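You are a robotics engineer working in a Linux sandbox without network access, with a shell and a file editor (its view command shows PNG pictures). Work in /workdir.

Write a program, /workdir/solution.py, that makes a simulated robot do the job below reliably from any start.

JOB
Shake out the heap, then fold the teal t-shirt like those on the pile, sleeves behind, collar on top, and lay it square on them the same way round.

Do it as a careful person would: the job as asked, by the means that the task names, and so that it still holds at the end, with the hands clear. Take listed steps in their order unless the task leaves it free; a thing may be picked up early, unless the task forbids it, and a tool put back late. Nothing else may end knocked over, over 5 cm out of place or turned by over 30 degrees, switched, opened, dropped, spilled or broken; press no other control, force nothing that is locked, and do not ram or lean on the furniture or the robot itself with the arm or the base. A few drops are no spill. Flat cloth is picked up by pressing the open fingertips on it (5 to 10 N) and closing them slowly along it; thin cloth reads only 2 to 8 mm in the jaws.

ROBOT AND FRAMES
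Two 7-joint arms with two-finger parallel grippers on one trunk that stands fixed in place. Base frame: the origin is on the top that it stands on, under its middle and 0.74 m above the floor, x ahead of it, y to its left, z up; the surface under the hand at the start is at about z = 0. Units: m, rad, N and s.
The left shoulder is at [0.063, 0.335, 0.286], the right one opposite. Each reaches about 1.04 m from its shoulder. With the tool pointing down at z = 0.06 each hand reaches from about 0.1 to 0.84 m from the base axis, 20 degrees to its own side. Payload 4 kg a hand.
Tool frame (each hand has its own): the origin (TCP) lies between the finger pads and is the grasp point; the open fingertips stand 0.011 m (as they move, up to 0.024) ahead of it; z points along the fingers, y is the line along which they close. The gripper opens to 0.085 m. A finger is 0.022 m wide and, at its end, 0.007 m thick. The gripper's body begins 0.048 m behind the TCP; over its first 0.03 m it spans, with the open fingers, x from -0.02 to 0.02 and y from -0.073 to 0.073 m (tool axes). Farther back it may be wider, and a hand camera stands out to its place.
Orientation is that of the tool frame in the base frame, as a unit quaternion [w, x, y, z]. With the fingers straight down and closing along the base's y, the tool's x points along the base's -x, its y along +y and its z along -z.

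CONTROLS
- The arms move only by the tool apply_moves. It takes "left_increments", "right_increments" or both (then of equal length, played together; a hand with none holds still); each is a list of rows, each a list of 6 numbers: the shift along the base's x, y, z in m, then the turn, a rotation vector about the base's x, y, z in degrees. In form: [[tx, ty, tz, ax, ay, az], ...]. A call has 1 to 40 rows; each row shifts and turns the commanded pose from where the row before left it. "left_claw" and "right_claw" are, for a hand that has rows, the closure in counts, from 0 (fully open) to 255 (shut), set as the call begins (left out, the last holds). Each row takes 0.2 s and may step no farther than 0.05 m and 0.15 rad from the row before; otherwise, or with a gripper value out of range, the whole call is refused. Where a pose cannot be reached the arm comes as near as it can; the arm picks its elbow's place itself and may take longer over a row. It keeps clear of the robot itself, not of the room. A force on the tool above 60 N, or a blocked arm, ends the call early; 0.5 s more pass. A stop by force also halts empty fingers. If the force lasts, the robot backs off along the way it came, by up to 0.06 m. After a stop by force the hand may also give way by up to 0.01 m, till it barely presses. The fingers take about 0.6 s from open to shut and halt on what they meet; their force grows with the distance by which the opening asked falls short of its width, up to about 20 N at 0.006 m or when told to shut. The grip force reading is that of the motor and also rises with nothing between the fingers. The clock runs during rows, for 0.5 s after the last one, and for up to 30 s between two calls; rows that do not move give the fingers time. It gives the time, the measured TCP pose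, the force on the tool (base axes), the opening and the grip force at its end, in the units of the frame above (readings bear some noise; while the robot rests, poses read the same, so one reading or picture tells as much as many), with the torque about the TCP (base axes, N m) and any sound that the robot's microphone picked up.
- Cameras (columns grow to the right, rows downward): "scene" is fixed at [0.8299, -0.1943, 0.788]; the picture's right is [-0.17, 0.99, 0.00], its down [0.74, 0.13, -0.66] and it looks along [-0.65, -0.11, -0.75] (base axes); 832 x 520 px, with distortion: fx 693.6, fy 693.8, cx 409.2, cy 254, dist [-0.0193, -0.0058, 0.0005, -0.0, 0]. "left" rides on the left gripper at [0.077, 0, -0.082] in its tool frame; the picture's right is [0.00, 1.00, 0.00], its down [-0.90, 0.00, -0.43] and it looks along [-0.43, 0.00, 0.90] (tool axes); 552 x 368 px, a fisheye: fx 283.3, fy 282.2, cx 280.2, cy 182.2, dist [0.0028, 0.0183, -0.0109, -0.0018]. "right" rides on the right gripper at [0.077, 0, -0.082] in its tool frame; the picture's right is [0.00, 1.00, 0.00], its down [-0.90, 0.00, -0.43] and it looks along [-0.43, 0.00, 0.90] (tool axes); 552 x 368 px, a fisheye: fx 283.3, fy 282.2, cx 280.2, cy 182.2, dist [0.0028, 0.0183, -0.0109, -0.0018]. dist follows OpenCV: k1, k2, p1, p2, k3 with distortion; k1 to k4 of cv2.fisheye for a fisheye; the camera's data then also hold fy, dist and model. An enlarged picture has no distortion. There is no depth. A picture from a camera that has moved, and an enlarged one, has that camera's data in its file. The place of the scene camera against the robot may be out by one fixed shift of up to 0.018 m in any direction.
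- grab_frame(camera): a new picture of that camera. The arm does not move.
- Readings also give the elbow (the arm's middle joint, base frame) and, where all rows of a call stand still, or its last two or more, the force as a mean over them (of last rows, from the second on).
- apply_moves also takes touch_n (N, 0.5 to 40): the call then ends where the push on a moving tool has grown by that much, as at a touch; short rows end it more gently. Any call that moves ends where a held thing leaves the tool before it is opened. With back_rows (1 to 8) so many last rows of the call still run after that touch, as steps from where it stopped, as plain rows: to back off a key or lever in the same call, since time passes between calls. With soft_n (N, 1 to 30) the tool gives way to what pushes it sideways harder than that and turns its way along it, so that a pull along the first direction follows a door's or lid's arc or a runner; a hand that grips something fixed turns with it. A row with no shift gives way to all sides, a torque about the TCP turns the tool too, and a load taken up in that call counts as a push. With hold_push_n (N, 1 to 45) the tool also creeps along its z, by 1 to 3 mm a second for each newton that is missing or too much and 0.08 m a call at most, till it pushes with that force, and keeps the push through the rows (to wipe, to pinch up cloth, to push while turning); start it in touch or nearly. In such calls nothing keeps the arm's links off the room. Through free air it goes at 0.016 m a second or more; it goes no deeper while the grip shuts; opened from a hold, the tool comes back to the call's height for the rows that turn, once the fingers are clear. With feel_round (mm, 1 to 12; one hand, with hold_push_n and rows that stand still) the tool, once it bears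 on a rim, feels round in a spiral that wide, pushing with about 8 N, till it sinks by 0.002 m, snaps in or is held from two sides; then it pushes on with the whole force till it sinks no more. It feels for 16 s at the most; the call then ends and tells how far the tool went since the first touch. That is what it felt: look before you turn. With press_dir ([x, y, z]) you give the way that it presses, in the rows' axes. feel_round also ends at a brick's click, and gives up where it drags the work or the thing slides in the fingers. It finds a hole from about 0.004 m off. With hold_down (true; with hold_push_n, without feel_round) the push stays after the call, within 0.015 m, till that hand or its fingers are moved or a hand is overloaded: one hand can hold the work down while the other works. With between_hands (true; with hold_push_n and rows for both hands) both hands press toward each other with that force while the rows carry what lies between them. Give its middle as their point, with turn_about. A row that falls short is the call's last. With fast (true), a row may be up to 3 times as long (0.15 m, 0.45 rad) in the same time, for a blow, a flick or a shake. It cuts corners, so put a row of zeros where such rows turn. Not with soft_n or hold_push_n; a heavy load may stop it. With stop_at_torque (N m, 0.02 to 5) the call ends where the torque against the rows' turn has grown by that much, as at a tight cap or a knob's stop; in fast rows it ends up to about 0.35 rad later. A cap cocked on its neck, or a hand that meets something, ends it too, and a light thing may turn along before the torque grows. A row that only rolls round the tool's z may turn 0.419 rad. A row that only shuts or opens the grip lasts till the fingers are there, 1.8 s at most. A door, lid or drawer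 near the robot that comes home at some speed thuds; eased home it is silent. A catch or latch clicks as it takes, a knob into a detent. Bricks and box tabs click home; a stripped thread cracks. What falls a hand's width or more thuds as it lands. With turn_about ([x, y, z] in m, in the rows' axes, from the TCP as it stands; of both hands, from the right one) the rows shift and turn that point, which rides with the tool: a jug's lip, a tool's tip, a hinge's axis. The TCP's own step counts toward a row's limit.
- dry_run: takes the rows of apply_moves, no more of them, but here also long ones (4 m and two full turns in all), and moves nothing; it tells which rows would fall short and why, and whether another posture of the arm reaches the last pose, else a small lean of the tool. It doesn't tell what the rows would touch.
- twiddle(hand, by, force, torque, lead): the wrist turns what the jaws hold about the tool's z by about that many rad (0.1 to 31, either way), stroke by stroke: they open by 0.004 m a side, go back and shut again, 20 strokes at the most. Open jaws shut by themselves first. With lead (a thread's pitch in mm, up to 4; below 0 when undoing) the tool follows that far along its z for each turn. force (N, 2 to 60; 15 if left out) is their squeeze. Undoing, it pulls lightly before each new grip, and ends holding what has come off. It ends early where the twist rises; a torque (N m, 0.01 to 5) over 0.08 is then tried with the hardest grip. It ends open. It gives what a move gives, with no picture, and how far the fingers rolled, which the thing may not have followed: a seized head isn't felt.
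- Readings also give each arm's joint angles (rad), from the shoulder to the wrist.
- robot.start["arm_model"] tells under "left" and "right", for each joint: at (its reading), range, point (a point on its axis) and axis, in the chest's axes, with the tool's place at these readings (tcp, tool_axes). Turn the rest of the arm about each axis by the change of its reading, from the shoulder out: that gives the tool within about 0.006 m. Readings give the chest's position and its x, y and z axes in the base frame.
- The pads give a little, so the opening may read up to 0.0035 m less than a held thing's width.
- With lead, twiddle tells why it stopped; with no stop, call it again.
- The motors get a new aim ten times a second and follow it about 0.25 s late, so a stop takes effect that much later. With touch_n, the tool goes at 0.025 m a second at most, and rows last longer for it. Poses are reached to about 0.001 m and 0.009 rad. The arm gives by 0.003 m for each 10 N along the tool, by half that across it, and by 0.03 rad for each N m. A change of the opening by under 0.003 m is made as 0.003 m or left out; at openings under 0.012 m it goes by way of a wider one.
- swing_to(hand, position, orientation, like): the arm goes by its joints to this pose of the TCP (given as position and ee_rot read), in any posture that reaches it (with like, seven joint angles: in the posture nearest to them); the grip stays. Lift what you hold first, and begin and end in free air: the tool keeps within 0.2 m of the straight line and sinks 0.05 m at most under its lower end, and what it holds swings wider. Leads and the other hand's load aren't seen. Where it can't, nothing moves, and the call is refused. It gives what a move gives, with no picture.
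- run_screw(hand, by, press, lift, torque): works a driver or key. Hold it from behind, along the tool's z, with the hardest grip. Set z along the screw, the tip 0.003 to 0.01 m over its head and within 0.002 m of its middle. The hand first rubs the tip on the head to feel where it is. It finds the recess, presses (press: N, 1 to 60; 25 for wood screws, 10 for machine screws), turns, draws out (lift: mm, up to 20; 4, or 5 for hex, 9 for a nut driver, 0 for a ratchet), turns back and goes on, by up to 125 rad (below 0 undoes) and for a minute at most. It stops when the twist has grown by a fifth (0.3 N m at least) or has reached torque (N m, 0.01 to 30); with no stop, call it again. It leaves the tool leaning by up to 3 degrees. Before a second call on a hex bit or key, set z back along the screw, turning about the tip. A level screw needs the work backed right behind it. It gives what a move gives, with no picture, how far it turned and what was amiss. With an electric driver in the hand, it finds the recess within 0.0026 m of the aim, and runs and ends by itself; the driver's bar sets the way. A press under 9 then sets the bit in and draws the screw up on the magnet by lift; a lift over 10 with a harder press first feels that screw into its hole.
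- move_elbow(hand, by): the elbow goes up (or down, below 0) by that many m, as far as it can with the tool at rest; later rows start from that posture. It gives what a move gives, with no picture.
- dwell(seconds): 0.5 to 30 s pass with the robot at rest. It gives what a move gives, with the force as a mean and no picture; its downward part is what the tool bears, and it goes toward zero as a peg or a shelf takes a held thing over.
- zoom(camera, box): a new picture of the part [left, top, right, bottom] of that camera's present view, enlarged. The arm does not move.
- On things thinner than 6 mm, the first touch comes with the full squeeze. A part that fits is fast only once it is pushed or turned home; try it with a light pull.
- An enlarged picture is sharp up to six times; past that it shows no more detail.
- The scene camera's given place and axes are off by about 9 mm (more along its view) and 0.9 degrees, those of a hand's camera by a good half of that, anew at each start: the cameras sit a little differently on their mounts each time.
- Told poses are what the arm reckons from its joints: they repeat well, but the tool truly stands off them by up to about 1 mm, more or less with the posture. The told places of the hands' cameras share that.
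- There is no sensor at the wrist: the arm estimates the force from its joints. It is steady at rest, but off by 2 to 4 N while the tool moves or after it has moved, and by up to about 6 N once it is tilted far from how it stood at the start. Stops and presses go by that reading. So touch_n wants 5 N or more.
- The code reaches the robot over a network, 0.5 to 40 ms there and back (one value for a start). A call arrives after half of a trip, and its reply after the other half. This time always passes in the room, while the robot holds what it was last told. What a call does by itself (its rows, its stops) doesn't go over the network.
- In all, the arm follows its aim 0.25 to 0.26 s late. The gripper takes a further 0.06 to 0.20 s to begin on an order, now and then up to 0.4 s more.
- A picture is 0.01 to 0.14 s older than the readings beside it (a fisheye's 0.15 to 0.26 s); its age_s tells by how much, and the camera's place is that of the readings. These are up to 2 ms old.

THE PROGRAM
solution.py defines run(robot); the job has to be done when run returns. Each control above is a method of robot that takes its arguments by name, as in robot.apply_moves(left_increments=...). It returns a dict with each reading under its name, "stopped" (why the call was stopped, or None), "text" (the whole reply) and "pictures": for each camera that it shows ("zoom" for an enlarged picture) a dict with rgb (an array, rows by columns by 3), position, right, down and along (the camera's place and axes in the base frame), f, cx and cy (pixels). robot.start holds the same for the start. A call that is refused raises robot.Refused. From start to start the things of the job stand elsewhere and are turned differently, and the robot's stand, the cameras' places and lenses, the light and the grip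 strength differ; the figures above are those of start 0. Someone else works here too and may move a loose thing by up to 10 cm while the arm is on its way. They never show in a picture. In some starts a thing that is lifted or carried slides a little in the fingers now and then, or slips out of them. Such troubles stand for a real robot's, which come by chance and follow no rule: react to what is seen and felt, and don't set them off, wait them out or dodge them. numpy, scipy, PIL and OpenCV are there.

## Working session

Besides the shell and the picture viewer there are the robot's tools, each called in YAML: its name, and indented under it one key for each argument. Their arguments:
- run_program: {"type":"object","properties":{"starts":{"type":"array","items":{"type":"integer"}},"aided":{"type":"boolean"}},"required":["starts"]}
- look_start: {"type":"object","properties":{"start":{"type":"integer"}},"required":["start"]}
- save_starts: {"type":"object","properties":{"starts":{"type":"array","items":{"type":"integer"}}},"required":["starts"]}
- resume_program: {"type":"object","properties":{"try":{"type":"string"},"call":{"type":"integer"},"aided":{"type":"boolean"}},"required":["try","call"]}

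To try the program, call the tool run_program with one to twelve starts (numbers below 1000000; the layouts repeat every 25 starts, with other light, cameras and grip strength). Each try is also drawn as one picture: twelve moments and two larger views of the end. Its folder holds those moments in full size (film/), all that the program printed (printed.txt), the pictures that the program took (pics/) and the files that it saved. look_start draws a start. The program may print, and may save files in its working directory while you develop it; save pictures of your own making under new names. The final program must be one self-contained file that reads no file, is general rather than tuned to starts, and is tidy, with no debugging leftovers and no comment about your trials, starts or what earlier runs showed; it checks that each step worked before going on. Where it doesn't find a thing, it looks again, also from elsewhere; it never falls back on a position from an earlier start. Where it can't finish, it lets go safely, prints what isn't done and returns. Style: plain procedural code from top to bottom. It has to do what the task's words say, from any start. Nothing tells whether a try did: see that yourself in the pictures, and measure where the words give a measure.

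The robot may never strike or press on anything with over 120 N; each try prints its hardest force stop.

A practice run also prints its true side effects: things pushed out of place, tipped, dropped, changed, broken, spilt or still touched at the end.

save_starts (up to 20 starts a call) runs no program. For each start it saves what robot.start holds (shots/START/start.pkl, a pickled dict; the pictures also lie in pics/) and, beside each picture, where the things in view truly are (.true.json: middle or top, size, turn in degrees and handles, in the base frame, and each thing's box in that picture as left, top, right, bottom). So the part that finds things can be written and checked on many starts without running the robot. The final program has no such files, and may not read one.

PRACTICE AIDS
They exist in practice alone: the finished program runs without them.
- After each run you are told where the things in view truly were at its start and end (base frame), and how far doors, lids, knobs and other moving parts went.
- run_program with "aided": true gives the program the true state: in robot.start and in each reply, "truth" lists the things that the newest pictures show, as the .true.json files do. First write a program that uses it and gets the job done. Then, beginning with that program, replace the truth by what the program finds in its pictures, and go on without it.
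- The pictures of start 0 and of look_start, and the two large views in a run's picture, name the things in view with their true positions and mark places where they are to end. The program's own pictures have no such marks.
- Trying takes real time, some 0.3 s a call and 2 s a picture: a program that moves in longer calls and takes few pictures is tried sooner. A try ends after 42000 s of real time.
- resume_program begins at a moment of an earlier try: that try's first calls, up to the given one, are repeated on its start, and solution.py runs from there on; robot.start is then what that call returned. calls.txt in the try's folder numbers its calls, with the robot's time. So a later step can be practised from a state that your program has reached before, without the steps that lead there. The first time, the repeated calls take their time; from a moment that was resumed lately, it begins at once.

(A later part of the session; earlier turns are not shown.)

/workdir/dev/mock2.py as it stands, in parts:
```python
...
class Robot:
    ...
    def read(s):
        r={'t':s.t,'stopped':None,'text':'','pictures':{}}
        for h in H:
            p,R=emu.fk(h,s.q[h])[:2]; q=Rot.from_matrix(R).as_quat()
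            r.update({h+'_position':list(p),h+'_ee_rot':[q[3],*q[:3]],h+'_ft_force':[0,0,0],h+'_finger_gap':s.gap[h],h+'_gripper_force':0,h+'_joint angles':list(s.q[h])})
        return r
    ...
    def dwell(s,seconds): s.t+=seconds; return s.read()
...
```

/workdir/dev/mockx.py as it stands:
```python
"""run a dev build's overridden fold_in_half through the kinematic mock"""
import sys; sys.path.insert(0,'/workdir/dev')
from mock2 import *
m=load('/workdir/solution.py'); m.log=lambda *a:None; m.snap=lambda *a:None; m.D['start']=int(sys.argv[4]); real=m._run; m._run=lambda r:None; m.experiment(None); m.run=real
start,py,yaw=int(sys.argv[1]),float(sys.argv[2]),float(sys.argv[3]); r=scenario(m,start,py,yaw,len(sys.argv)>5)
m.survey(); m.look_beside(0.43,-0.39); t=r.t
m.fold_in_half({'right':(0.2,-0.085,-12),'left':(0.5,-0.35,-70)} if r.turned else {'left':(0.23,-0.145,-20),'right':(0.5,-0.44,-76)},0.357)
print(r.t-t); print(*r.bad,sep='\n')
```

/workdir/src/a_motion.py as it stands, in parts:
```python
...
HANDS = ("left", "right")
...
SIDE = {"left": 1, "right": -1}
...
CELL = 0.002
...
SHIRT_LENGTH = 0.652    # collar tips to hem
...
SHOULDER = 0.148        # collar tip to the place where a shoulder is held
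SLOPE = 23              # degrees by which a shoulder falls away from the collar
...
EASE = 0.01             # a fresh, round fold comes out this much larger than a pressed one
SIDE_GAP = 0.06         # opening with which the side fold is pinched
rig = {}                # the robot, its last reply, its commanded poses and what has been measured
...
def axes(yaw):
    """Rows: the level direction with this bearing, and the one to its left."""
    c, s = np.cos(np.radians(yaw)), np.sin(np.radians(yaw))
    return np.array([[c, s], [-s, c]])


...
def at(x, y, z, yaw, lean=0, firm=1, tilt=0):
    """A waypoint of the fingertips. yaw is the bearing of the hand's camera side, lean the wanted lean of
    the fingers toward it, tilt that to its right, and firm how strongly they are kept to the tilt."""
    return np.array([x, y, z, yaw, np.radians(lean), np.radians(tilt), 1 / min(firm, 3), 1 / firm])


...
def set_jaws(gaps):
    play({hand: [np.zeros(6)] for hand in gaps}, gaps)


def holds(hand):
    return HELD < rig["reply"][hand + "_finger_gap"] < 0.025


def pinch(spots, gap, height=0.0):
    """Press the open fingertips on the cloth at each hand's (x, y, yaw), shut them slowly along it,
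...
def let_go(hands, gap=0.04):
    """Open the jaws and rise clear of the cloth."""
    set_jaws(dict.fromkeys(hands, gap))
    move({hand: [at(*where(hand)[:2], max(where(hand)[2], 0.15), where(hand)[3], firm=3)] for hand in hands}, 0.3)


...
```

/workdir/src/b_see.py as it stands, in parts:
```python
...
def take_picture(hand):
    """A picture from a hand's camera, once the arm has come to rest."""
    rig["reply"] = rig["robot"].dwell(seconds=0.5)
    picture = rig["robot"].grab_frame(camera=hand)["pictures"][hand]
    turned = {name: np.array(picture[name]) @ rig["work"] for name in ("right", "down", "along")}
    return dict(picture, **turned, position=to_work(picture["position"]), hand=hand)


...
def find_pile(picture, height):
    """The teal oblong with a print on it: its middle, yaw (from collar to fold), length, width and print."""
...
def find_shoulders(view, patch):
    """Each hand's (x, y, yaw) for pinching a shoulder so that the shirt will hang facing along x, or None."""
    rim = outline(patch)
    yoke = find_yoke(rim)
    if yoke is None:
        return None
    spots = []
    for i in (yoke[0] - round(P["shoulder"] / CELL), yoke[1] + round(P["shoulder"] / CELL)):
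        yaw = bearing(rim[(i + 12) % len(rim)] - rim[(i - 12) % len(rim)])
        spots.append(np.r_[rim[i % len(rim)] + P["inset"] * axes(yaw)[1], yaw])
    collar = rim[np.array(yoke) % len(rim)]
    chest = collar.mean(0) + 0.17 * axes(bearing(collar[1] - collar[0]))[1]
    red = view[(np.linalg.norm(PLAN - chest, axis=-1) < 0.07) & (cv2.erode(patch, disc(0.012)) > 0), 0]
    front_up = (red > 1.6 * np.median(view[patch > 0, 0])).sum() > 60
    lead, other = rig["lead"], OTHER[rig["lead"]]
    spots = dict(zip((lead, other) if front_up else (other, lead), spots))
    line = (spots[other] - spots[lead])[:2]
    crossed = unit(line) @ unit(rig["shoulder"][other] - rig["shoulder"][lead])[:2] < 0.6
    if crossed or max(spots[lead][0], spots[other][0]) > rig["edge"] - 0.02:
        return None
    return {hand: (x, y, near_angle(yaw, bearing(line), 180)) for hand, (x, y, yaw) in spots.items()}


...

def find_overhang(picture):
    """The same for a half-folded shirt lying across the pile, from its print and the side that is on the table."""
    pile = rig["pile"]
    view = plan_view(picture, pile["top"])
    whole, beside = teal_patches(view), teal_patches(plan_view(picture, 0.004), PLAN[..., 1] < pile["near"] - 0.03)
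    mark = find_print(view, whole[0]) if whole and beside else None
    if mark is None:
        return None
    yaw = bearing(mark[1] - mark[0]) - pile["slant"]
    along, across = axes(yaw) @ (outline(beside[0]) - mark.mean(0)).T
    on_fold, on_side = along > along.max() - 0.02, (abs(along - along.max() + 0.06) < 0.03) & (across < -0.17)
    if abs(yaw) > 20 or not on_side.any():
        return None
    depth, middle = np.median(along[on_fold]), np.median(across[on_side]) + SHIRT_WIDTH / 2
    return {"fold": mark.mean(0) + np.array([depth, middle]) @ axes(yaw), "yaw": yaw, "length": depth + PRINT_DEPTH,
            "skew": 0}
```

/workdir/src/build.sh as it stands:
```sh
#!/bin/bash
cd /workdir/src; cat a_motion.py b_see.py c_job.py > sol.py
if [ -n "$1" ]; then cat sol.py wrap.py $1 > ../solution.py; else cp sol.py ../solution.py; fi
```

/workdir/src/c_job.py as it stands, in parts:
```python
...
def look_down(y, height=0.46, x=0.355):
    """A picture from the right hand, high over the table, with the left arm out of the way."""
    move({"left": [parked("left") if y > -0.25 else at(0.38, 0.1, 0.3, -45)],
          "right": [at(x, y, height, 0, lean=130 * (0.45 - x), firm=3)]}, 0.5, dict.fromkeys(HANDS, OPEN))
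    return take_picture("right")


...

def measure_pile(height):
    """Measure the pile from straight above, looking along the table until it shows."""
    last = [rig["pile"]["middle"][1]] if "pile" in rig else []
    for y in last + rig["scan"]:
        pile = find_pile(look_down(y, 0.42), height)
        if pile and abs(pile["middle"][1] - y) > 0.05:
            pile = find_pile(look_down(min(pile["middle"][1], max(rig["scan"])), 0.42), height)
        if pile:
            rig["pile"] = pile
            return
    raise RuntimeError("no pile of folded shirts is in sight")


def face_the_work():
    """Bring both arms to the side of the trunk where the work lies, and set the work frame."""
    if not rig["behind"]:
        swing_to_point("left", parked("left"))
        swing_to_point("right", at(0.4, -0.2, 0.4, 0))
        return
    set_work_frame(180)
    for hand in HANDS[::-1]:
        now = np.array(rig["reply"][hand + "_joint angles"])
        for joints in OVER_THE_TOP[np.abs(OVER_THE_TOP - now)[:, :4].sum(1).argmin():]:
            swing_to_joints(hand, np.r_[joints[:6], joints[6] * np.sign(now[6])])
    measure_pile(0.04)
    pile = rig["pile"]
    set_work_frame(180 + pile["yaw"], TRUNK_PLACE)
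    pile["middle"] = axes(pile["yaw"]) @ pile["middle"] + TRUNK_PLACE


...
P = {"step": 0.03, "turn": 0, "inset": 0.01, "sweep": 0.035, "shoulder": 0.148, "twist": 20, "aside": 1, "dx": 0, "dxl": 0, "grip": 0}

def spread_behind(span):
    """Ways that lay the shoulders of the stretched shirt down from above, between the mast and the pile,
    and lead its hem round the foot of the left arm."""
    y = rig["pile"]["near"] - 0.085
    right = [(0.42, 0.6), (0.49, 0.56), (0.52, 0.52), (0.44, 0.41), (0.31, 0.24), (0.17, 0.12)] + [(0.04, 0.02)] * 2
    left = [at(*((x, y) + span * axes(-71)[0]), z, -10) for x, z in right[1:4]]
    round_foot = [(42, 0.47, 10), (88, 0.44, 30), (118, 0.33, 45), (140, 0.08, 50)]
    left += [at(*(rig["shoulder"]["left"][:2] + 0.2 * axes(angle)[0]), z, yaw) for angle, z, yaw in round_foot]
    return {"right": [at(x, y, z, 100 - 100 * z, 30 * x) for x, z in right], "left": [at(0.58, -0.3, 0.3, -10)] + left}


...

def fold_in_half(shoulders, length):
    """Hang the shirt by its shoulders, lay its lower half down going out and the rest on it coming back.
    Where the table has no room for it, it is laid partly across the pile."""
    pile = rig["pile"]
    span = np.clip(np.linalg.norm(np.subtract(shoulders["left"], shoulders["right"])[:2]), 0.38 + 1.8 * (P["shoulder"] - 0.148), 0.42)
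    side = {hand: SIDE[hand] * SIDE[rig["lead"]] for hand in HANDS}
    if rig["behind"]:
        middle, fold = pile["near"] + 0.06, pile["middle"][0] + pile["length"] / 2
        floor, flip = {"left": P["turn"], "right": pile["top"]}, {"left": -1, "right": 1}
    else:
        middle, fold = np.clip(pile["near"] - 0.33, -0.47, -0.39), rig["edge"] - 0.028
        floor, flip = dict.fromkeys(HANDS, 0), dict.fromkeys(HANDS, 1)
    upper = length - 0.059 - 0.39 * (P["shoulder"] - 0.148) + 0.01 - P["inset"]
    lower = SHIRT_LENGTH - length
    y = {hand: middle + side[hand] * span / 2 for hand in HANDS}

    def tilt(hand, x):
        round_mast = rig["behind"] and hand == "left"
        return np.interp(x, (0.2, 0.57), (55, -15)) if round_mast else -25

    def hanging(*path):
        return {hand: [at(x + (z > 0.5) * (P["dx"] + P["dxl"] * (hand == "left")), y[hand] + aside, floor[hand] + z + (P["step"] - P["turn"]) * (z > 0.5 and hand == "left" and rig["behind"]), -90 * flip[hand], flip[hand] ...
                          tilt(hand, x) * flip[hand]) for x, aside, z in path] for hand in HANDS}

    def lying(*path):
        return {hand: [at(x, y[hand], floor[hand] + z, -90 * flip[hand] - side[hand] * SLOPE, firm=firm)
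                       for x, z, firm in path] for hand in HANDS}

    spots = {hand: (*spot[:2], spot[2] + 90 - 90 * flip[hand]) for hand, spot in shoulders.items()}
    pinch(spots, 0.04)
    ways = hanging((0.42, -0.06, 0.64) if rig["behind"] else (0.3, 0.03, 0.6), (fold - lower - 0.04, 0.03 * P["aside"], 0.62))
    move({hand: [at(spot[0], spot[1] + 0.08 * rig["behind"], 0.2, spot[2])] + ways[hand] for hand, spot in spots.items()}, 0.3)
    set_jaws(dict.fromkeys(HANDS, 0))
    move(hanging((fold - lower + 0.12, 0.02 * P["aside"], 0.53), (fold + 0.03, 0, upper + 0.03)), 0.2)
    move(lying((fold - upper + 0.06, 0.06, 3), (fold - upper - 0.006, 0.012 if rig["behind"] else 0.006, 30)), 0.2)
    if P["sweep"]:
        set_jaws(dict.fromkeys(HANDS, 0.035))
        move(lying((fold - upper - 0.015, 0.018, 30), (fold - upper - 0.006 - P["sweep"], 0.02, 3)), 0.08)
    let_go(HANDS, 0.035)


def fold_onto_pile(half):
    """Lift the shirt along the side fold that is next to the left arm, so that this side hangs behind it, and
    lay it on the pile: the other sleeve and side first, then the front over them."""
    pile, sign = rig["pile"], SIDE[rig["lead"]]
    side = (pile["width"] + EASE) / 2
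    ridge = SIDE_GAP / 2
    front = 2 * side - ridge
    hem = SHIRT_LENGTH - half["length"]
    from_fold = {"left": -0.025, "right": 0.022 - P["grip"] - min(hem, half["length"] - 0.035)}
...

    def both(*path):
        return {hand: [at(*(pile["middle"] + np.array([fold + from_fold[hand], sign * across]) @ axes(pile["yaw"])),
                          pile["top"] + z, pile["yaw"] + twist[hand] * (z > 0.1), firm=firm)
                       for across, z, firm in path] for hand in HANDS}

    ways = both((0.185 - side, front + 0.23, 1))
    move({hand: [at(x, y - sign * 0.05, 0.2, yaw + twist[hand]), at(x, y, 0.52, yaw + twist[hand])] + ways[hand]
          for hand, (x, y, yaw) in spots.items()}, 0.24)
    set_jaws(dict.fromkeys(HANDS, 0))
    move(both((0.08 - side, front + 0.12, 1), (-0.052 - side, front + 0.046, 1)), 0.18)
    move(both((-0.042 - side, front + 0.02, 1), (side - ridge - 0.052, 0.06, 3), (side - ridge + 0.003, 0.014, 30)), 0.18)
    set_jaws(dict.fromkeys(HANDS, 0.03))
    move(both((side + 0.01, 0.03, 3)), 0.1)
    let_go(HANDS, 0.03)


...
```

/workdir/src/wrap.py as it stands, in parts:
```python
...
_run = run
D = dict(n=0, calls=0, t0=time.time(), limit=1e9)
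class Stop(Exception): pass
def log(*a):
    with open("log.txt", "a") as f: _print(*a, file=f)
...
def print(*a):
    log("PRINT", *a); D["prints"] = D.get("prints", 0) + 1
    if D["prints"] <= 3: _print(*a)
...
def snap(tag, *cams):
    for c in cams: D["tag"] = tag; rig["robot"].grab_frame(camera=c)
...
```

View /workdir/pics/a.png

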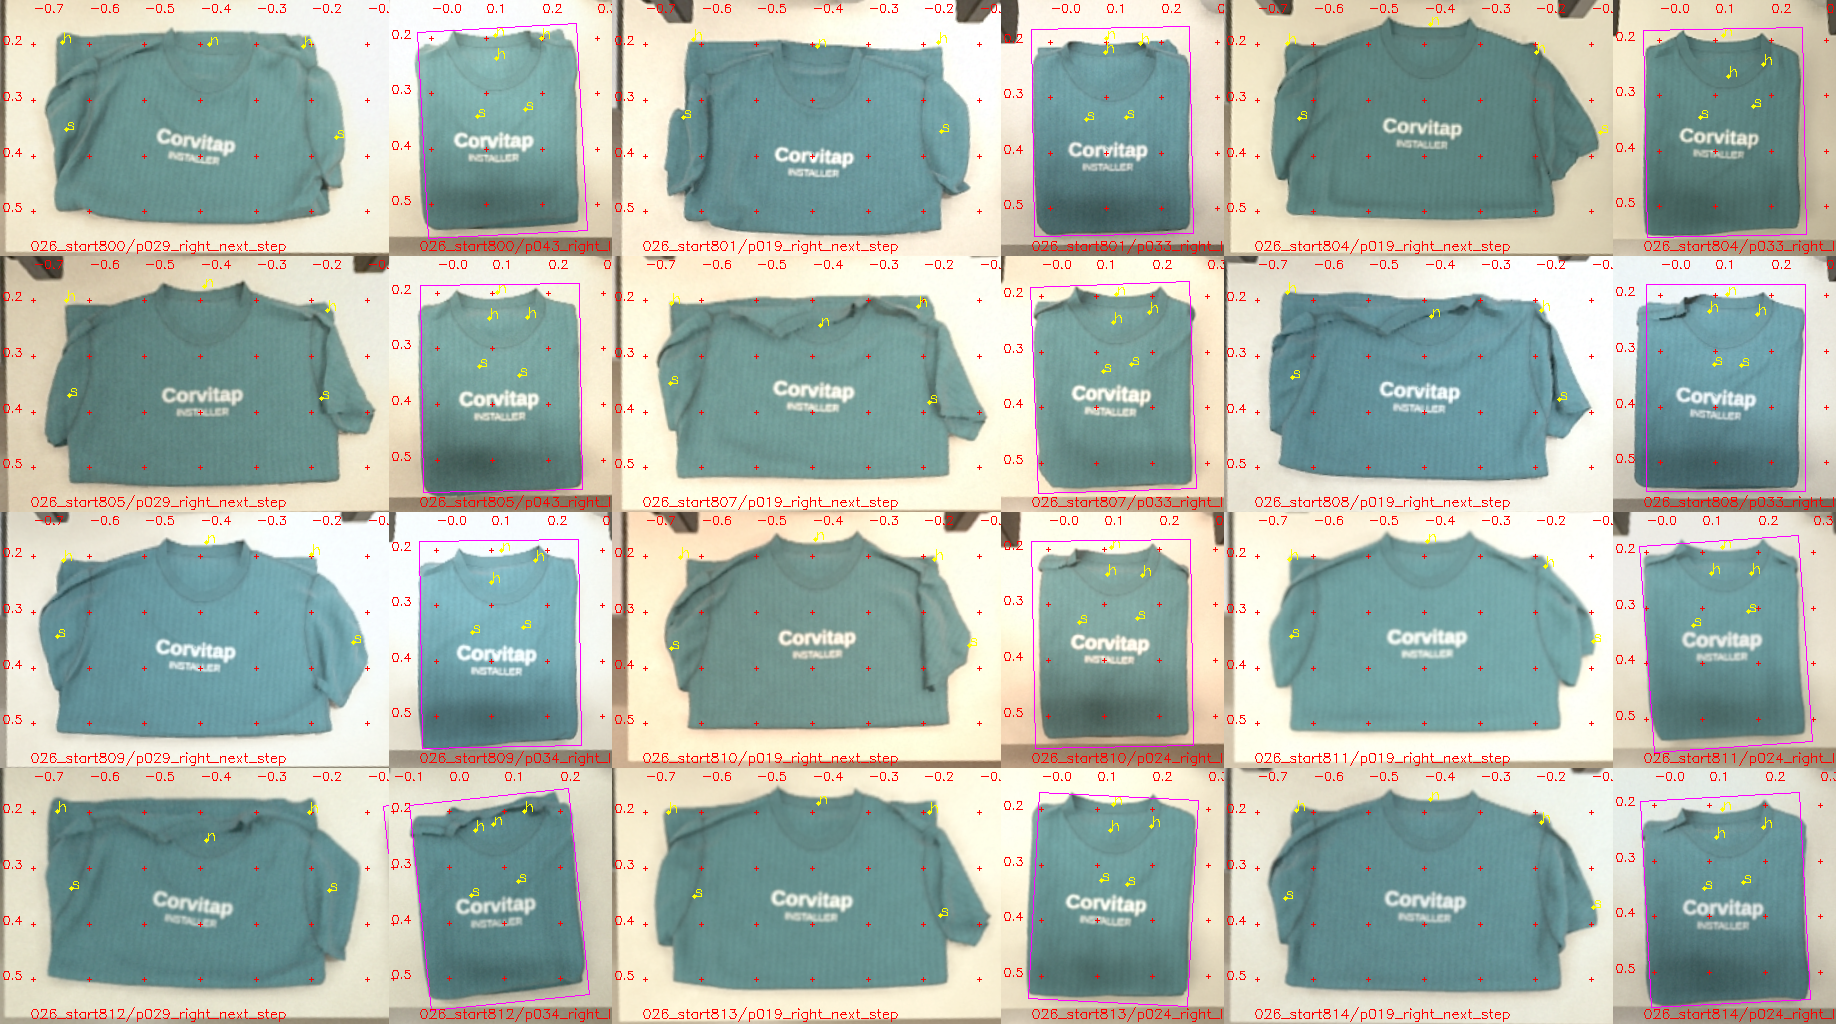

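View /workdir/pics/m.png

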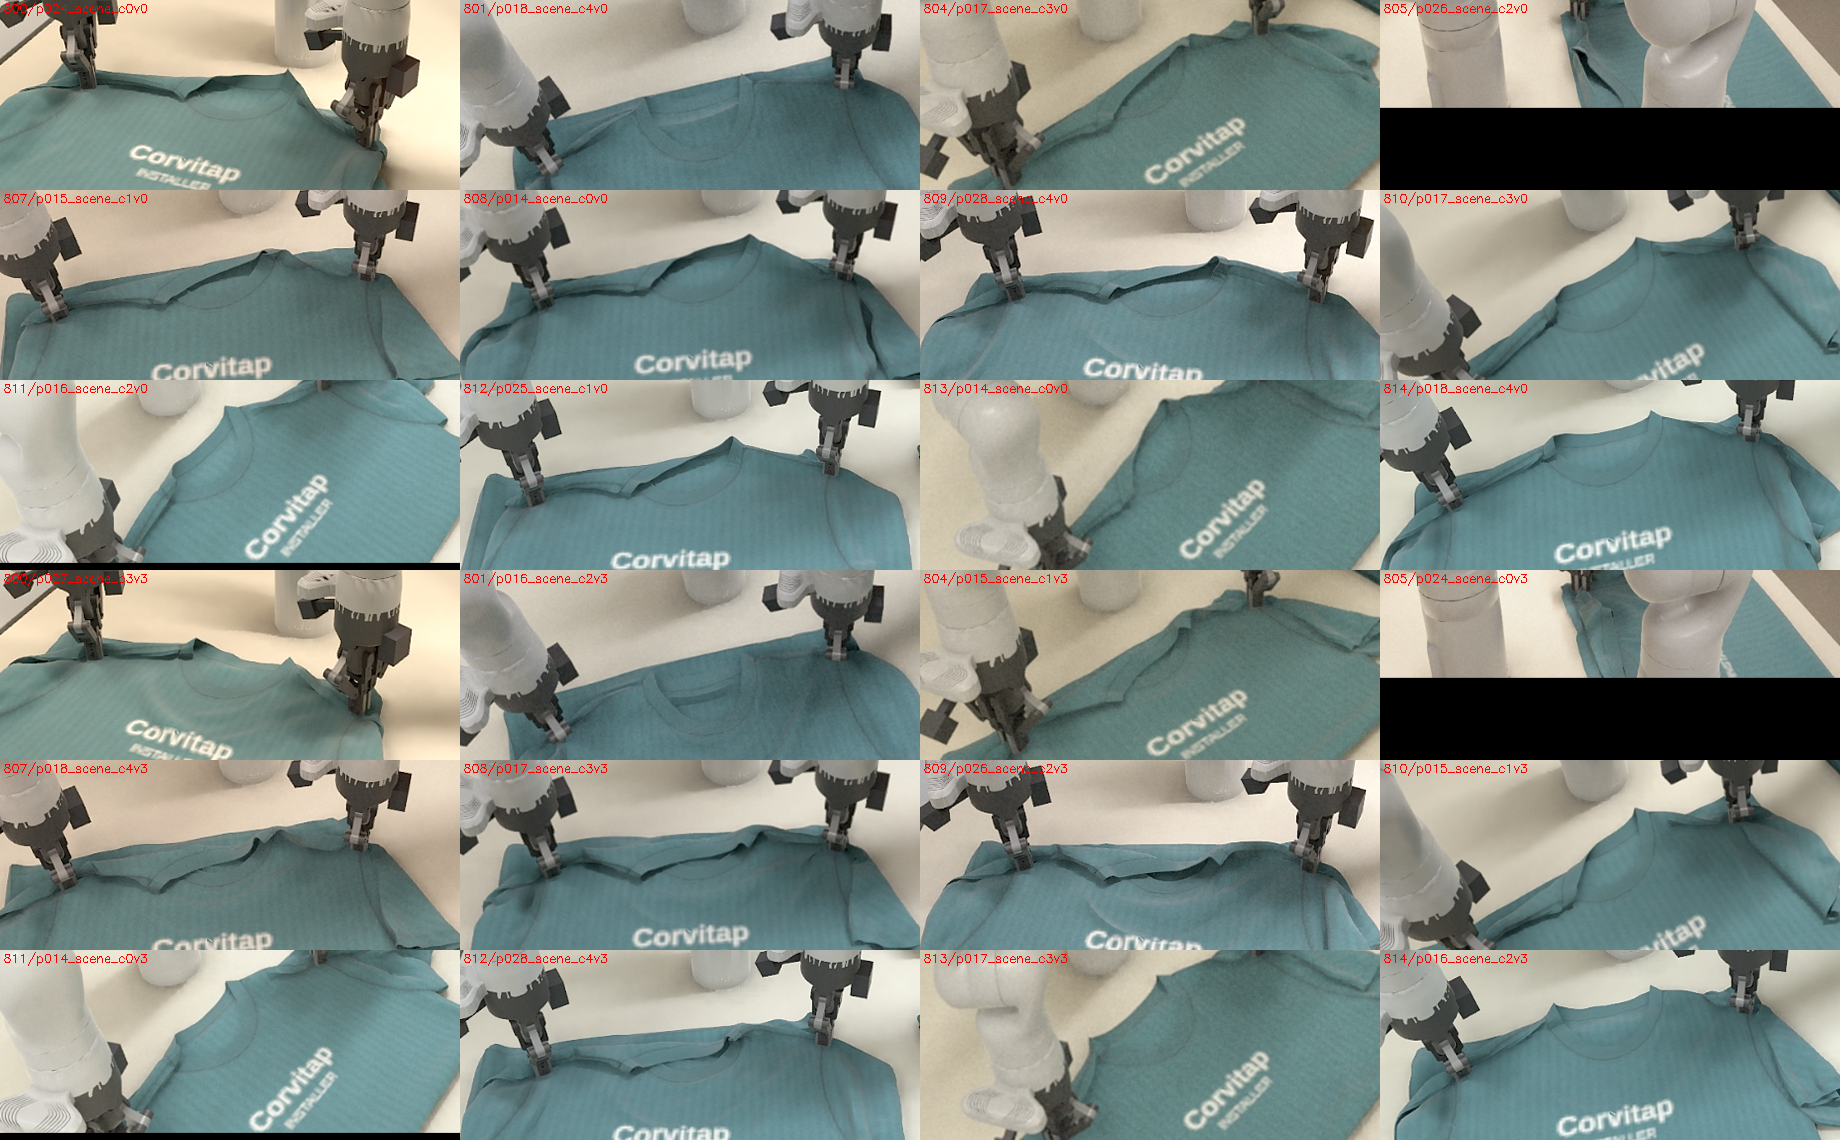

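```bash
cd /workdir/src; python - <<'E'
c=open('c_job.py').read()
i=c.index('P = {'); j=c.index('def spread_behind')
c=c[:i]+'''P = {"inset": (0.01, 0.01), "gap": 0.04, "yaw": 20, "more": 0.0, "tilt": 0, "twist": 20, "grip": 0}


'''+c[j:]
i=c.index('def fold_in_half'); j=c.index('def fold_onto_pile')
c=c[:i]+'''def fold_in_half(shoulders, length):
    """Hang the shirt by its shoulders, lay its lower half down going out and the rest on it coming back.
    Where the table has no room for it, it is laid partly across the pile."""
    pile, behind = rig["pile"], rig["behind"]
    span = np.clip(np.linalg.norm(np.subtract(shoulders["left"], shoulders["right"])[:2]), 0.38, 0.42) + P["more"]
    side = {hand: SIDE[hand] * SIDE[rig["lead"]] for hand in HANDS}
    if behind:
        middle, fold, aside = pile["near"] + 0.06, pile["middle"][0] + pile["length"] / 2, 0
        floor, flip = {"left": 0, "right": pile["top"]}, {"left": -1, "right": 1}
        hem = {"left": (0.02, 0.03), "right": (0.012, pile["top"])}
    else:
        middle, fold, aside = np.clip(pile["near"] - 0.33, -0.47, -0.39), rig["edge"] - 0.028, 0.03
        floor, flip, hem = dict.fromkeys(HANDS, 0), dict.fromkeys(HANDS, 1), dict.fromkeys(HANDS, (0.006, 0))
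    upper, lower = length - 0.059, SHIRT_LENGTH - length
    y = {hand: middle + side[hand] * span / 2 for hand in HANDS}

    def hanging(hand, x, off, z):
        tilt = np.interp(x, (0.2, 0.57), (55, -15)) if behind and hand == "left" else -25
        return at(x, y[hand] + off, z, -90 * flip[hand], flip[hand] * side[hand] * SLOPE, 3, tilt * flip[hand])

    def over_hem(hand, *path):
        return [hanging(hand, x + hem[hand][0], off, z + hem[hand][1]) for x, off, z in path]

    def lying(*path):
        return {hand: [at(fold - upper + x, y[hand], floor[hand] + z, -90 * flip[hand] - side[hand] * (SLOPE + P["yaw"]),
                          firm=min(firm, 3) if P["tilt"] else firm, tilt=P["tilt"] * flip[hand]) for x, z, firm in path] for hand in HANDS}

    spots = {hand: (*spot[:2], spot[2] + 90 - 90 * flip[hand]) for hand, spot in shoulders.items()}
    pinch(spots, P["gap"])
    raised = (0.42, -0.06, 0.64) if behind else (0.3, aside, 0.6)
    move({hand: [at(x, y0 + 0.08 * behind, 0.2, yaw)] + over_hem(hand, raised, (fold - lower - 0.04, aside, 0.63))
          for hand, (x, y0, yaw) in spots.items()}, 0.3)
    wait(1.5)
    move({hand: over_hem(hand, (fold - lower + 0.12, 0.7 * aside, 0.53))
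          + [hanging(hand, fold + 0.03, 0, floor[hand] + upper + 0.03)] for hand in HANDS}, 0.2)
    move(lying((0.06, 0.06, 3), (-0.006, 0.012, 30)), 0.2)
    set_jaws(dict.fromkeys(HANDS, 0.035))
    move(lying((-0.015, 0.018, 30), (-0.041, 0.02, 3)), 0.08)
    let_go(HANDS, 0.035)


'''+c[j:]
c=c.replace('''for hand, (x, y, yaw) in spots.items()}, 0.24)
    set_jaws(dict.fromkeys(HANDS, 0))''','''for hand, (x, y, yaw) in spots.items()}, 0.24)
    wait(1.5)''')
c=c.replace('''def measure_pile(height):
    """Measure the pile from straight above, looking along the table until it shows."""
    last = [rig["pile"]["middle"][1]] if "pile" in rig else []
    for y in last + rig["scan"]:
        pile = find_pile(look_down(y, 0.42), height)
        if pile and abs(pile["middle"][1] - y) > 0.05:
            pile = find_pile(look_down(min(pile["middle"][1], max(rig["scan"])), 0.42), height)
''','''def measure_pile(height, x=0.355):
    """Measure the pile from straight above, looking along the table until it shows."""
    last = [rig["pile"]["middle"][1]] if "pile" in rig else []
    for y in last + rig["scan"]:
        pile = find_pile(look_down(y, 0.42, x), height)
        if pile and abs(pile["middle"][1] - y) > 0.05:
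            pile = find_pile(look_down(min(pile["middle"][1], max(rig["scan"])), 0.42, x), height) or pile
''')
c=c.replace('''    measure_pile(0.04)
    pile = rig["pile"]
    set_work_frame''','''    measure_pile(0.04, 0.48)
    pile = rig["pile"]
    set_work_frame''')
c=c.replace("lean=130 * (0.45 - x), firm=3","lean=130 * abs(0.45 - x), firm=3")
open('c_job.py','w').write(c)
a=open('a_motion.py').read()
a=a.replace('''def holds(hand):''','''def wait(seconds):
    rig["reply"] = rig["robot"].dwell(seconds=seconds)


def holds(hand):''')
open('a_motion.py','w').write(a)
b=open('b_see.py').read()
b=b.replace('''    rig["reply"] = rig["robot"].dwell(seconds=0.5)\n''','''    wait(0.5)\n''')
b=b.replace('''    for i in (yoke[0] - round(P["shoulder"] / CELL), yoke[1] + round(P["shoulder"] / CELL)):''','''    for i, inset in zip((yoke[0] - round(SHOULDER / CELL), yoke[1] + round(SHOULDER / CELL)), P["inset"][::-1]):''').replace('P["inset"] * axes','inset * axes').replace('\n\n\n\ndef find_overhang','\n\n\ndef find_overhang')
open('b_see.py','w').write(b)
E
cat > x6.py <<'E'
def experiment(robot):
    global fold_onto_pile, find_shoulders, find_half_fold, lies_square, follow, move
    D["limit"] = 270
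    starts = [825, 826, 829, 830, 832, 833, 834, 835, 836, 837, 838, 839]
    n = starts.index(D["start"]) if D["start"] in starts else 0
    _sh, _hf, _sq, _follow, _move = find_shoulders, find_half_fold, lies_square, follow, move
    P.update([{}, {"inset": (0.01, 0.005)}, {"inset": (0.007, 0.007)}, {"inset": (0.01, 0.01), "gap": 0.03}][n % 4])
    P.update([{"more": 0.008}, {"tilt": -25}, {"yaw": 35}][n % 3])
    P.update(grip=[0, 0.02][n // 6]); log("P", P)
    seen = {}
    def count(name):
        seen[name] = seen.get(name, 0) + 1
        return seen[name]
    def follow(*a):
        _follow(*a)
        who = [x.function for x in inspect.stack(0)[1:3]]
        if who == ["pinch", "fold_in_half"]: snap("pinch%d" % count("pinch"), "left", "right")
    def move(*a, **k):
        _move(*a, **k)
        if inspect.stack(0)[1].function == "fold_in_half" and count("half") in (1, 3): snap("half%d" % seen["half"], "scene")
    def fold_onto_pile(half):
        pile, sign = rig["pile"], SIDE[rig["lead"]]
        side = (pile["width"] + EASE) / 2; ridge = SIDE_GAP / 2; front = 2 * side - ridge
        hem = SHIRT_LENGTH - half["length"]
        from_fold = {"left": -0.025, "right": 0.022 - P["grip"] - min(hem, half["length"] - 0.035)}
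        spots = {hand: (*(half["fold"] + np.array([from_fold[hand], sign * side]) @ axes(half["yaw"])), half["yaw"]) for hand in HANDS}
        pinch(spots, SIDE_GAP, 0.002)
        fold = (pile["length"] + half["length"]) / 4 - EASE / 2
        def both(*path):
            return {hand: [at(*(pile["middle"] + np.array([fold + from_fold[hand], sign * across]) @ axes(pile["yaw"])), pile["top"] + z, pile["yaw"] + twist[hand] * (z > 0.1), firm=firm) for across, z, firm in path] for hand in HANDS}
        for c in range(3):
            tw = [0, 20, 45][(c + n // 2) % 3]; twist = {"left": 0, "right": tw * sign}
            ways = both((0.185 - side, front + 0.23, 1))
            if c == 0: move({hand: [at(x, y - sign * 0.05, 0.2, yaw + twist[hand]), at(x, y, 0.52, yaw + twist[hand])] + ways[hand] for hand, (x, y, yaw) in spots.items()}, 0.24)
            else: move(both((0, 0.2, 1), (0.185 - side, front + 0.23, 1)), 0.24)
            wait(1.0); snap(f"c{c}t{tw:02d}a", "scene")
            move(both((0.08 - side, front + 0.12, 1), (-0.052 - side, front + 0.046, 1)), 0.18); snap(f"c{c}t{tw:02d}b", "scene", "right")
            move(both((-0.042 - side, front + 0.02, 1), (side - ridge - 0.052, 0.06, 3), (side - ridge + 0.003, 0.014, 30)), 0.18); snap(f"c{c}t{tw:02d}c", "scene", "right")
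        set_jaws(dict.fromkeys(HANDS, 0.03))
        move(both((side + 0.01, 0.03, 3)), 0.1)
        let_go(HANDS, 0.03)
    def find_shoulders(*a):
        r = _sh(*a)
        if r is None: raise Stop()
        return r
    def find_half_fold(*a):
        r = _hf(*a)
        if not r: raise Stop()
        P["slack"] = 0.06
        return dict(r, skew=0)
    def lies_square(): _sq(); return True
    _run(robot)
E
./build.sh x6.py; cd ../dev; python names.py; cat >> mockx.py <<'E'
t=r.t; m.fold_onto_pile(dict(fold=np.array([0.52,0.06 if r.turned else -0.4]),yaw=0,length=.357)); print(r.t-t,*r.bad,sep='\n')
E
for s in 825 826 829; do python mockx.py 0 0.1 2 $s q; done;  python mock2.py 2 0.155 0 q
```

```text
unused: []
23.671181759936143

42.20000000000001
23.671181759936143

42.20000000000001
23.671181759936143

44.21665332146663
2 0.155 0.0 t 155
 44 t= 93.4 shake_out    r17 gap 0.17 wall 0.12 lamp 0.27 mast 0.119 0.044 lim j3 -0.33 j6 0.08 [0.74 -0.73 0.54] 11 [0.7 -0. -3.4 1.1 0.1 1.9 0.1] [0.51 -0.07 0.54] 26 [-0.5 -0.6 -2.2 0.5 -0.9 1.8 0.8] <<<<
 45 t= 98.1 shake_out    r21 gap 0.34 wall 0.12 lamp 0.46 mast 0.053 0.064 lim j3 -0.32 j4 0.08 [0.23 -0.55 0.1 ] 8 [0.4 0.8 -1.5 2.4 0.9 0.9 0.5] [0.04 -0.06 0.04] 13 [0.5 -0.6 -2.5 2.4 -0.6 0.6 1.7] <<<<
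```

run_program:
  starts: [825,826,829,830,832,833,834,835,836,837,838,839]
  aided: true

```text
start 825: the program ran to its end; ended at 218 s after 138 calls; force stops 0; side effects: none; picture: runs/027_start825/film.png
truly, at the start (base frame, m): teal t-shirt middle [0.36, -0.294, 0.041], its own corners (two of the hem, then the upper outer ends) [[0.347, -0.199, 0.009], [0.382, -0.302, 0.001], [0.253, -0.208, 0.008], [0.424, -0.218, 0.001]], the middle of its top edge [0.325, -0.4, 0.004], 12% lying open; folded teal t-shirt middle [0.367, 0.128, 0.029], turned 93.0 degrees; folded teal t-shirt middle [0.352, 0.12, 0.009], turned 90.0 degrees
truly, at the end (base frame, m): teal t-shirt middle [0.38, 0.123, 0.05], its own corners (two of the hem, then the upper outer ends) [[0.26, 0.112, 0.041], [0.232, 0.195, 0.051], [0.33, 0.067, 0.049], [0.316, 0.172, 0.04]], the middle of its top edge [0.189, 0.124, 0.041], 30% lying open; folded teal t-shirt middle [0.367, 0.128, 0.029], turned 93.0 degrees
The shirt lies folded on the pile.

start 826: the program ran to its end; ended at 226 s after 139 calls; force stops 0; side effects: none; picture: runs/027_start826/film.png
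truly, at the start (base frame, m): teal t-shirt middle [0.36, -0.294, 0.041], its own corners (two of the hem, then the upper outer ends) [[0.347, -0.199, 0.009], [0.382, -0.302, 0.001], [0.253, -0.208, 0.008], [0.424, -0.218, 0.001]], the middle of its top edge [0.325, -0.4, 0.004], 12% lying open; folded teal t-shirt middle [0.361, 0.111, 0.029], turned 91.0 degrees; folded teal t-shirt middle [0.344, 0.106, 0.009], turned 88.0 degrees
truly, at the end (base frame, m): teal t-shirt middle [0.364, 0.103, 0.05], its own corners (two of the hem, then the upper outer ends) [[0.219, 0.065, 0.041], [0.243, 0.149, 0.047], [0.318, 0.06, 0.054], [0.308, 0.148, 0.04]], the middle of its top edge [0.177, 0.102, 0.042], 30% lying open; folded teal t-shirt middle [0.361, 0.111, 0.029], turned 91.0 degrees
The shirt lies folded on the pile.

start 829: the program ran to its end; ended at 217 s after 138 calls; force stops 0; side effects: none; picture: runs/027_start829/film.png
truly, at the start (base frame, m): teal t-shirt middle [0.36, -0.294, 0.041], its own corners (two of the hem, then the upper outer ends) [[0.347, -0.199, 0.009], [0.382, -0.302, 0.001], [0.253, -0.208, 0.008], [0.424, -0.218, 0.001]], the middle of its top edge [0.325, -0.4, 0.004], 12% lying open; folded teal t-shirt middle [0.366, 0.117, 0.029], turned 91.0 degrees; folded teal t-shirt middle [0.349, 0.112, 0.009], turned 89.0 degrees
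truly, at the end (base frame, m): teal t-shirt middle [0.374, 0.114, 0.05], its own corners (two of the hem, then the upper outer ends) [[0.234, 0.102, 0.046], [0.247, 0.167, 0.049], [0.329, 0.077, 0.056], [0.335, 0.162, 0.046]], the middle of its top edge [0.186, 0.106, 0.041], 29% lying open; folded teal t-shirt middle [0.366, 0.117, 0.029], turned 91.0 degrees
The shirt lies folded on the pile.

start 830: the program ran to its end; ended at 213 s after 135 calls; force stops 0; side effects: none; picture: runs/027_start830/film.png
truly, at the start (base frame, m): teal t-shirt middle [0.36, -0.294, 0.041], its own corners (two of the hem, then the upper outer ends) [[0.347, -0.199, 0.009], [0.382, -0.302, 0.001], [0.253, -0.208, 0.008], [0.424, -0.218, 0.001]], the middle of its top edge [0.325, -0.4, 0.004], 12% lying open; folded teal t-shirt middle [0.37, 0.116, 0.029], turned 91.0 degrees; folded teal t-shirt middle [0.353, 0.112, 0.009], turned 88.0 degrees
truly, at the end (base frame, m): teal t-shirt middle [0.382, 0.112, 0.05], its own corners (two of the hem, then the upper outer ends) [[0.243, 0.109, 0.043], [0.243, 0.171, 0.046], [0.339, 0.065, 0.053], [0.339, 0.16, 0.04]], the middle of its top edge [0.194, 0.11, 0.041], 29% lying open; folded teal t-shirt middle [0.371, 0.12, 0.029], turned 91.0 degrees
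The shirt lies folded on the pile.

start 832: the program ran to its end; ended at 218 s after 139 calls; force stops 0; side effects: none; picture: runs/027_start832/film.png
truly, at the start (base frame, m): teal t-shirt middle [0.36, -0.294, 0.041], its own corners (two of the hem, then the upper outer ends) [[0.347, -0.199, 0.009], [0.382, -0.302, 0.001], [0.253, -0.208, 0.008], [0.424, -0.218, 0.001]], the middle of its top edge [0.325, -0.4, 0.004], 12% lying open; folded teal t-shirt middle [0.364, 0.131, 0.029], turned 92.0 degrees; folded teal t-shirt middle [0.347, 0.126, 0.009], turned 89.0 degrees
truly, at the end (base frame, m): teal t-shirt middle [0.379, 0.128, 0.051], its own corners (two of the hem, then the upper outer ends) [[0.249, 0.094, 0.047], [0.259, 0.164, 0.053], [0.313, 0.07, 0.052], [0.332, 0.17, 0.04]], the middle of its top edge [0.199, 0.117, 0.041], 29% lying open; folded teal t-shirt middle [0.364, 0.131, 0.029], turned 92.0 degrees
The shirt lies folded on the pile.

start 833: the program ran to its end; ended at 215 s after 138 calls; force stops 0; side effects: none; picture: runs/027_start833/film.png
truly, at the start (base frame, m): teal t-shirt middle [0.36, -0.294, 0.041], its own corners (two of the hem, then the upper outer ends) [[0.347, -0.199, 0.009], [0.382, -0.302, 0.001], [0.253, -0.208, 0.008], [0.424, -0.218, 0.001]], the middle of its top edge [0.325, -0.4, 0.004], 12% lying open; folded teal t-shirt middle [0.366, 0.119, 0.029], turned 90.0 degrees; folded teal t-shirt middle [0.349, 0.115, 0.009], turned 88.0 degrees
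truly, at the end (base frame, m): teal t-shirt middle [0.365, 0.115, 0.05], its own corners (two of the hem, then the upper outer ends) [[0.202, 0.077, 0.042], [0.227, 0.185, 0.052], [0.33, 0.07, 0.048], [0.318, 0.159, 0.04]], the middle of its top edge [0.182, 0.122, 0.045], 29% lying open; folded teal t-shirt middle [0.366, 0.119, 0.029], turned 90.0 degrees
The shirt lies folded on the pile.

start 834: the program ran to its end; ended at 221 s after 138 calls; force stops 0; side effects: none; picture: runs/027_start834/film.png
truly, at the start (base frame, m): teal t-shirt middle [0.36, -0.294, 0.041], its own corners (two of the hem, then the upper outer ends) [[0.347, -0.199, 0.009], [0.382, -0.302, 0.001], [0.253, -0.208, 0.008], [0.424, -0.218, 0.001]], the middle of its top edge [0.325, -0.4, 0.004], 12% lying open; folded teal t-shirt middle [0.369, 0.116, 0.029], turned 91.0 degrees; folded teal t-shirt middle [0.352, 0.111, 0.009], turned 88.0 degrees
truly, at the end (base frame, m): teal t-shirt middle [0.371, 0.112, 0.05], its own corners (two of the hem, then the upper outer ends) [[0.23, 0.099, 0.041], [0.253, 0.172, 0.051], [0.326, 0.066, 0.054], [0.307, 0.149, 0.04]], the middle of its top edge [0.186, 0.113, 0.041], 29% lying open; folded teal t-shirt middle [0.369, 0.116, 0.029], turned 91.0 degrees
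The shirt lies folded on the pile.

start 835: the program ran to its end; ended at 220 s after 136 calls; force stops 0; side effects: none; picture: runs/027_start835/film.png
truly, at the start (base frame, m): teal t-shirt middle [0.36, -0.294, 0.041], its own corners (two of the hem, then the upper outer ends) [[0.347, -0.199, 0.009], [0.382, -0.302, 0.001], [0.253, -0.208, 0.008], [0.424, -0.218, 0.001]], the middle of its top edge [0.325, -0.4, 0.004], 12% lying open; folded teal t-shirt middle [0.37, 0.115, 0.029], turned 91.0 degrees; folded teal t-shirt middle [0.353, 0.109, 0.009], turned 89.0 degrees
truly, at the end (base frame, m): teal t-shirt middle [0.377, 0.109, 0.051], its own corners (two of the hem, then the upper outer ends) [[0.211, 0.085, 0.041], [0.244, 0.17, 0.041], [0.334, 0.068, 0.05], [0.327, 0.148, 0.04]], the middle of its top edge [0.195, 0.101, 0.041], 29% lying open; folded teal t-shirt middle [0.37, 0.115, 0.029], turned 91.0 degrees
The shirt lies folded on the pile.

start 836: the program ran to its end; ended at 221 s after 138 calls; force stops 0; side effects: none; picture: runs/027_start836/film.png
truly, at the start (base frame, m): teal t-shirt middle [0.36, -0.294, 0.041], its own corners (two of the hem, then the upper outer ends) [[0.347, -0.199, 0.009], [0.382, -0.302, 0.001], [0.253, -0.208, 0.008], [0.424, -0.218, 0.001]], the middle of its top edge [0.325, -0.4, 0.004], 12% lying open; folded teal t-shirt middle [0.365, 0.14, 0.029], turned 94.0 degrees; folded teal t-shirt middle [0.35, 0.131, 0.009], turned 91.0 degrees
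truly, at the end (base frame, m): teal t-shirt middle [0.371, 0.133, 0.05], its own corners (two of the hem, then the upper outer ends) [[0.238, 0.106, 0.043], [0.23, 0.184, 0.048], [0.335, 0.082, 0.056], [0.311, 0.173, 0.04]], the middle of its top edge [0.187, 0.133, 0.042], 29% lying open; folded teal t-shirt middle [0.365, 0.14, 0.029], turned 94.0 degrees; folded teal t-shirt middle [0.35, 0.131, 0.009], turned 91.0 degrees
The shirt lies folded on the pile.

start 837: the program ran to its end; ended at 215 s after 137 calls; force stops 0; side effects: none; picture: runs/027_start837/film.png
truly, at the start (base frame, m): teal t-shirt middle [0.36, -0.294, 0.041], its own corners (two of the hem, then the upper outer ends) [[0.347, -0.199, 0.009], [0.382, -0.302, 0.001], [0.253, -0.208, 0.008], [0.424, -0.218, 0.001]], the middle of its top edge [0.325, -0.4, 0.004], 12% lying open; folded teal t-shirt middle [0.358, 0.091, 0.029], turned 96.0 degrees; folded teal t-shirt middle [0.344, 0.08, 0.009], turned 93.0 degrees
truly, at the end (base frame, m): teal t-shirt middle [0.373, 0.089, 0.05], its own corners (two of the hem, then the upper outer ends) [[0.235, 0.052, 0.041], [0.249, 0.115, 0.047], [0.323, 0.025, 0.049], [0.324, 0.139, 0.048]], the middle of its top edge [0.183, 0.067, 0.041], 29% lying open
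The shirt lies folded on the pile.

start 838: the program ran to its end; ended at 227 s after 140 calls; force stops 0; side effects: none; picture: runs/027_start838/film.png
truly, at the start (base frame, m): teal t-shirt middle [0.36, -0.294, 0.041], its own corners (two of the hem, then the upper outer ends) [[0.347, -0.199, 0.009], [0.382, -0.302, 0.001], [0.253, -0.208, 0.008], [0.424, -0.218, 0.001]], the middle of its top edge [0.325, -0.4, 0.004], 12% lying open; folded teal t-shirt middle [0.362, 0.129, 0.029], turned 87.0 degrees; folded teal t-shirt middle [0.346, 0.129, 0.009], turned 85.0 degrees
truly, at the end (base frame, m): teal t-shirt middle [0.373, 0.128, 0.05], its own corners (two of the hem, then the upper outer ends) [[0.218, 0.126, 0.041], [0.239, 0.178, 0.044], [0.319, 0.073, 0.049], [0.338, 0.179, 0.04]], the middle of its top edge [0.187, 0.132, 0.041], 28% lying open; folded teal t-shirt middle [0.362, 0.13, 0.029], turned 87.0 degrees
The shirt lies folded on the pile.

start 839: the program ran to its end; ended at 223 s after 135 calls; force stops 0; side effects: none; picture: runs/027_start839/film.png
truly, at the start (base frame, m): teal t-shirt middle [0.36, -0.294, 0.041], its own corners (two of the hem, then the upper outer ends) [[0.347, -0.199, 0.009], [0.382, -0.302, 0.001], [0.253, -0.208, 0.008], [0.424, -0.218, 0.001]], the middle of its top edge [0.325, -0.4, 0.004], 12% lying open; folded teal t-shirt middle [0.37, 0.128, 0.029], turned 93.0 degrees; folded teal t-shirt middle [0.354, 0.121, 0.009], turned 90.0 degrees
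truly, at the end (base frame, m): teal t-shirt middle [0.38, 0.128, 0.051], its own corners (two of the hem, then the upper outer ends) [[0.225, 0.117, 0.041], [0.246, 0.187, 0.045], [0.34, 0.092, 0.056], [0.34, 0.165, 0.04]], the middle of its top edge [0.196, 0.12, 0.041], 28% lying open; folded teal t-shirt middle [0.37, 0.128, 0.029], turned 93.0 degrees
The shirt lies folded on the pile.
```

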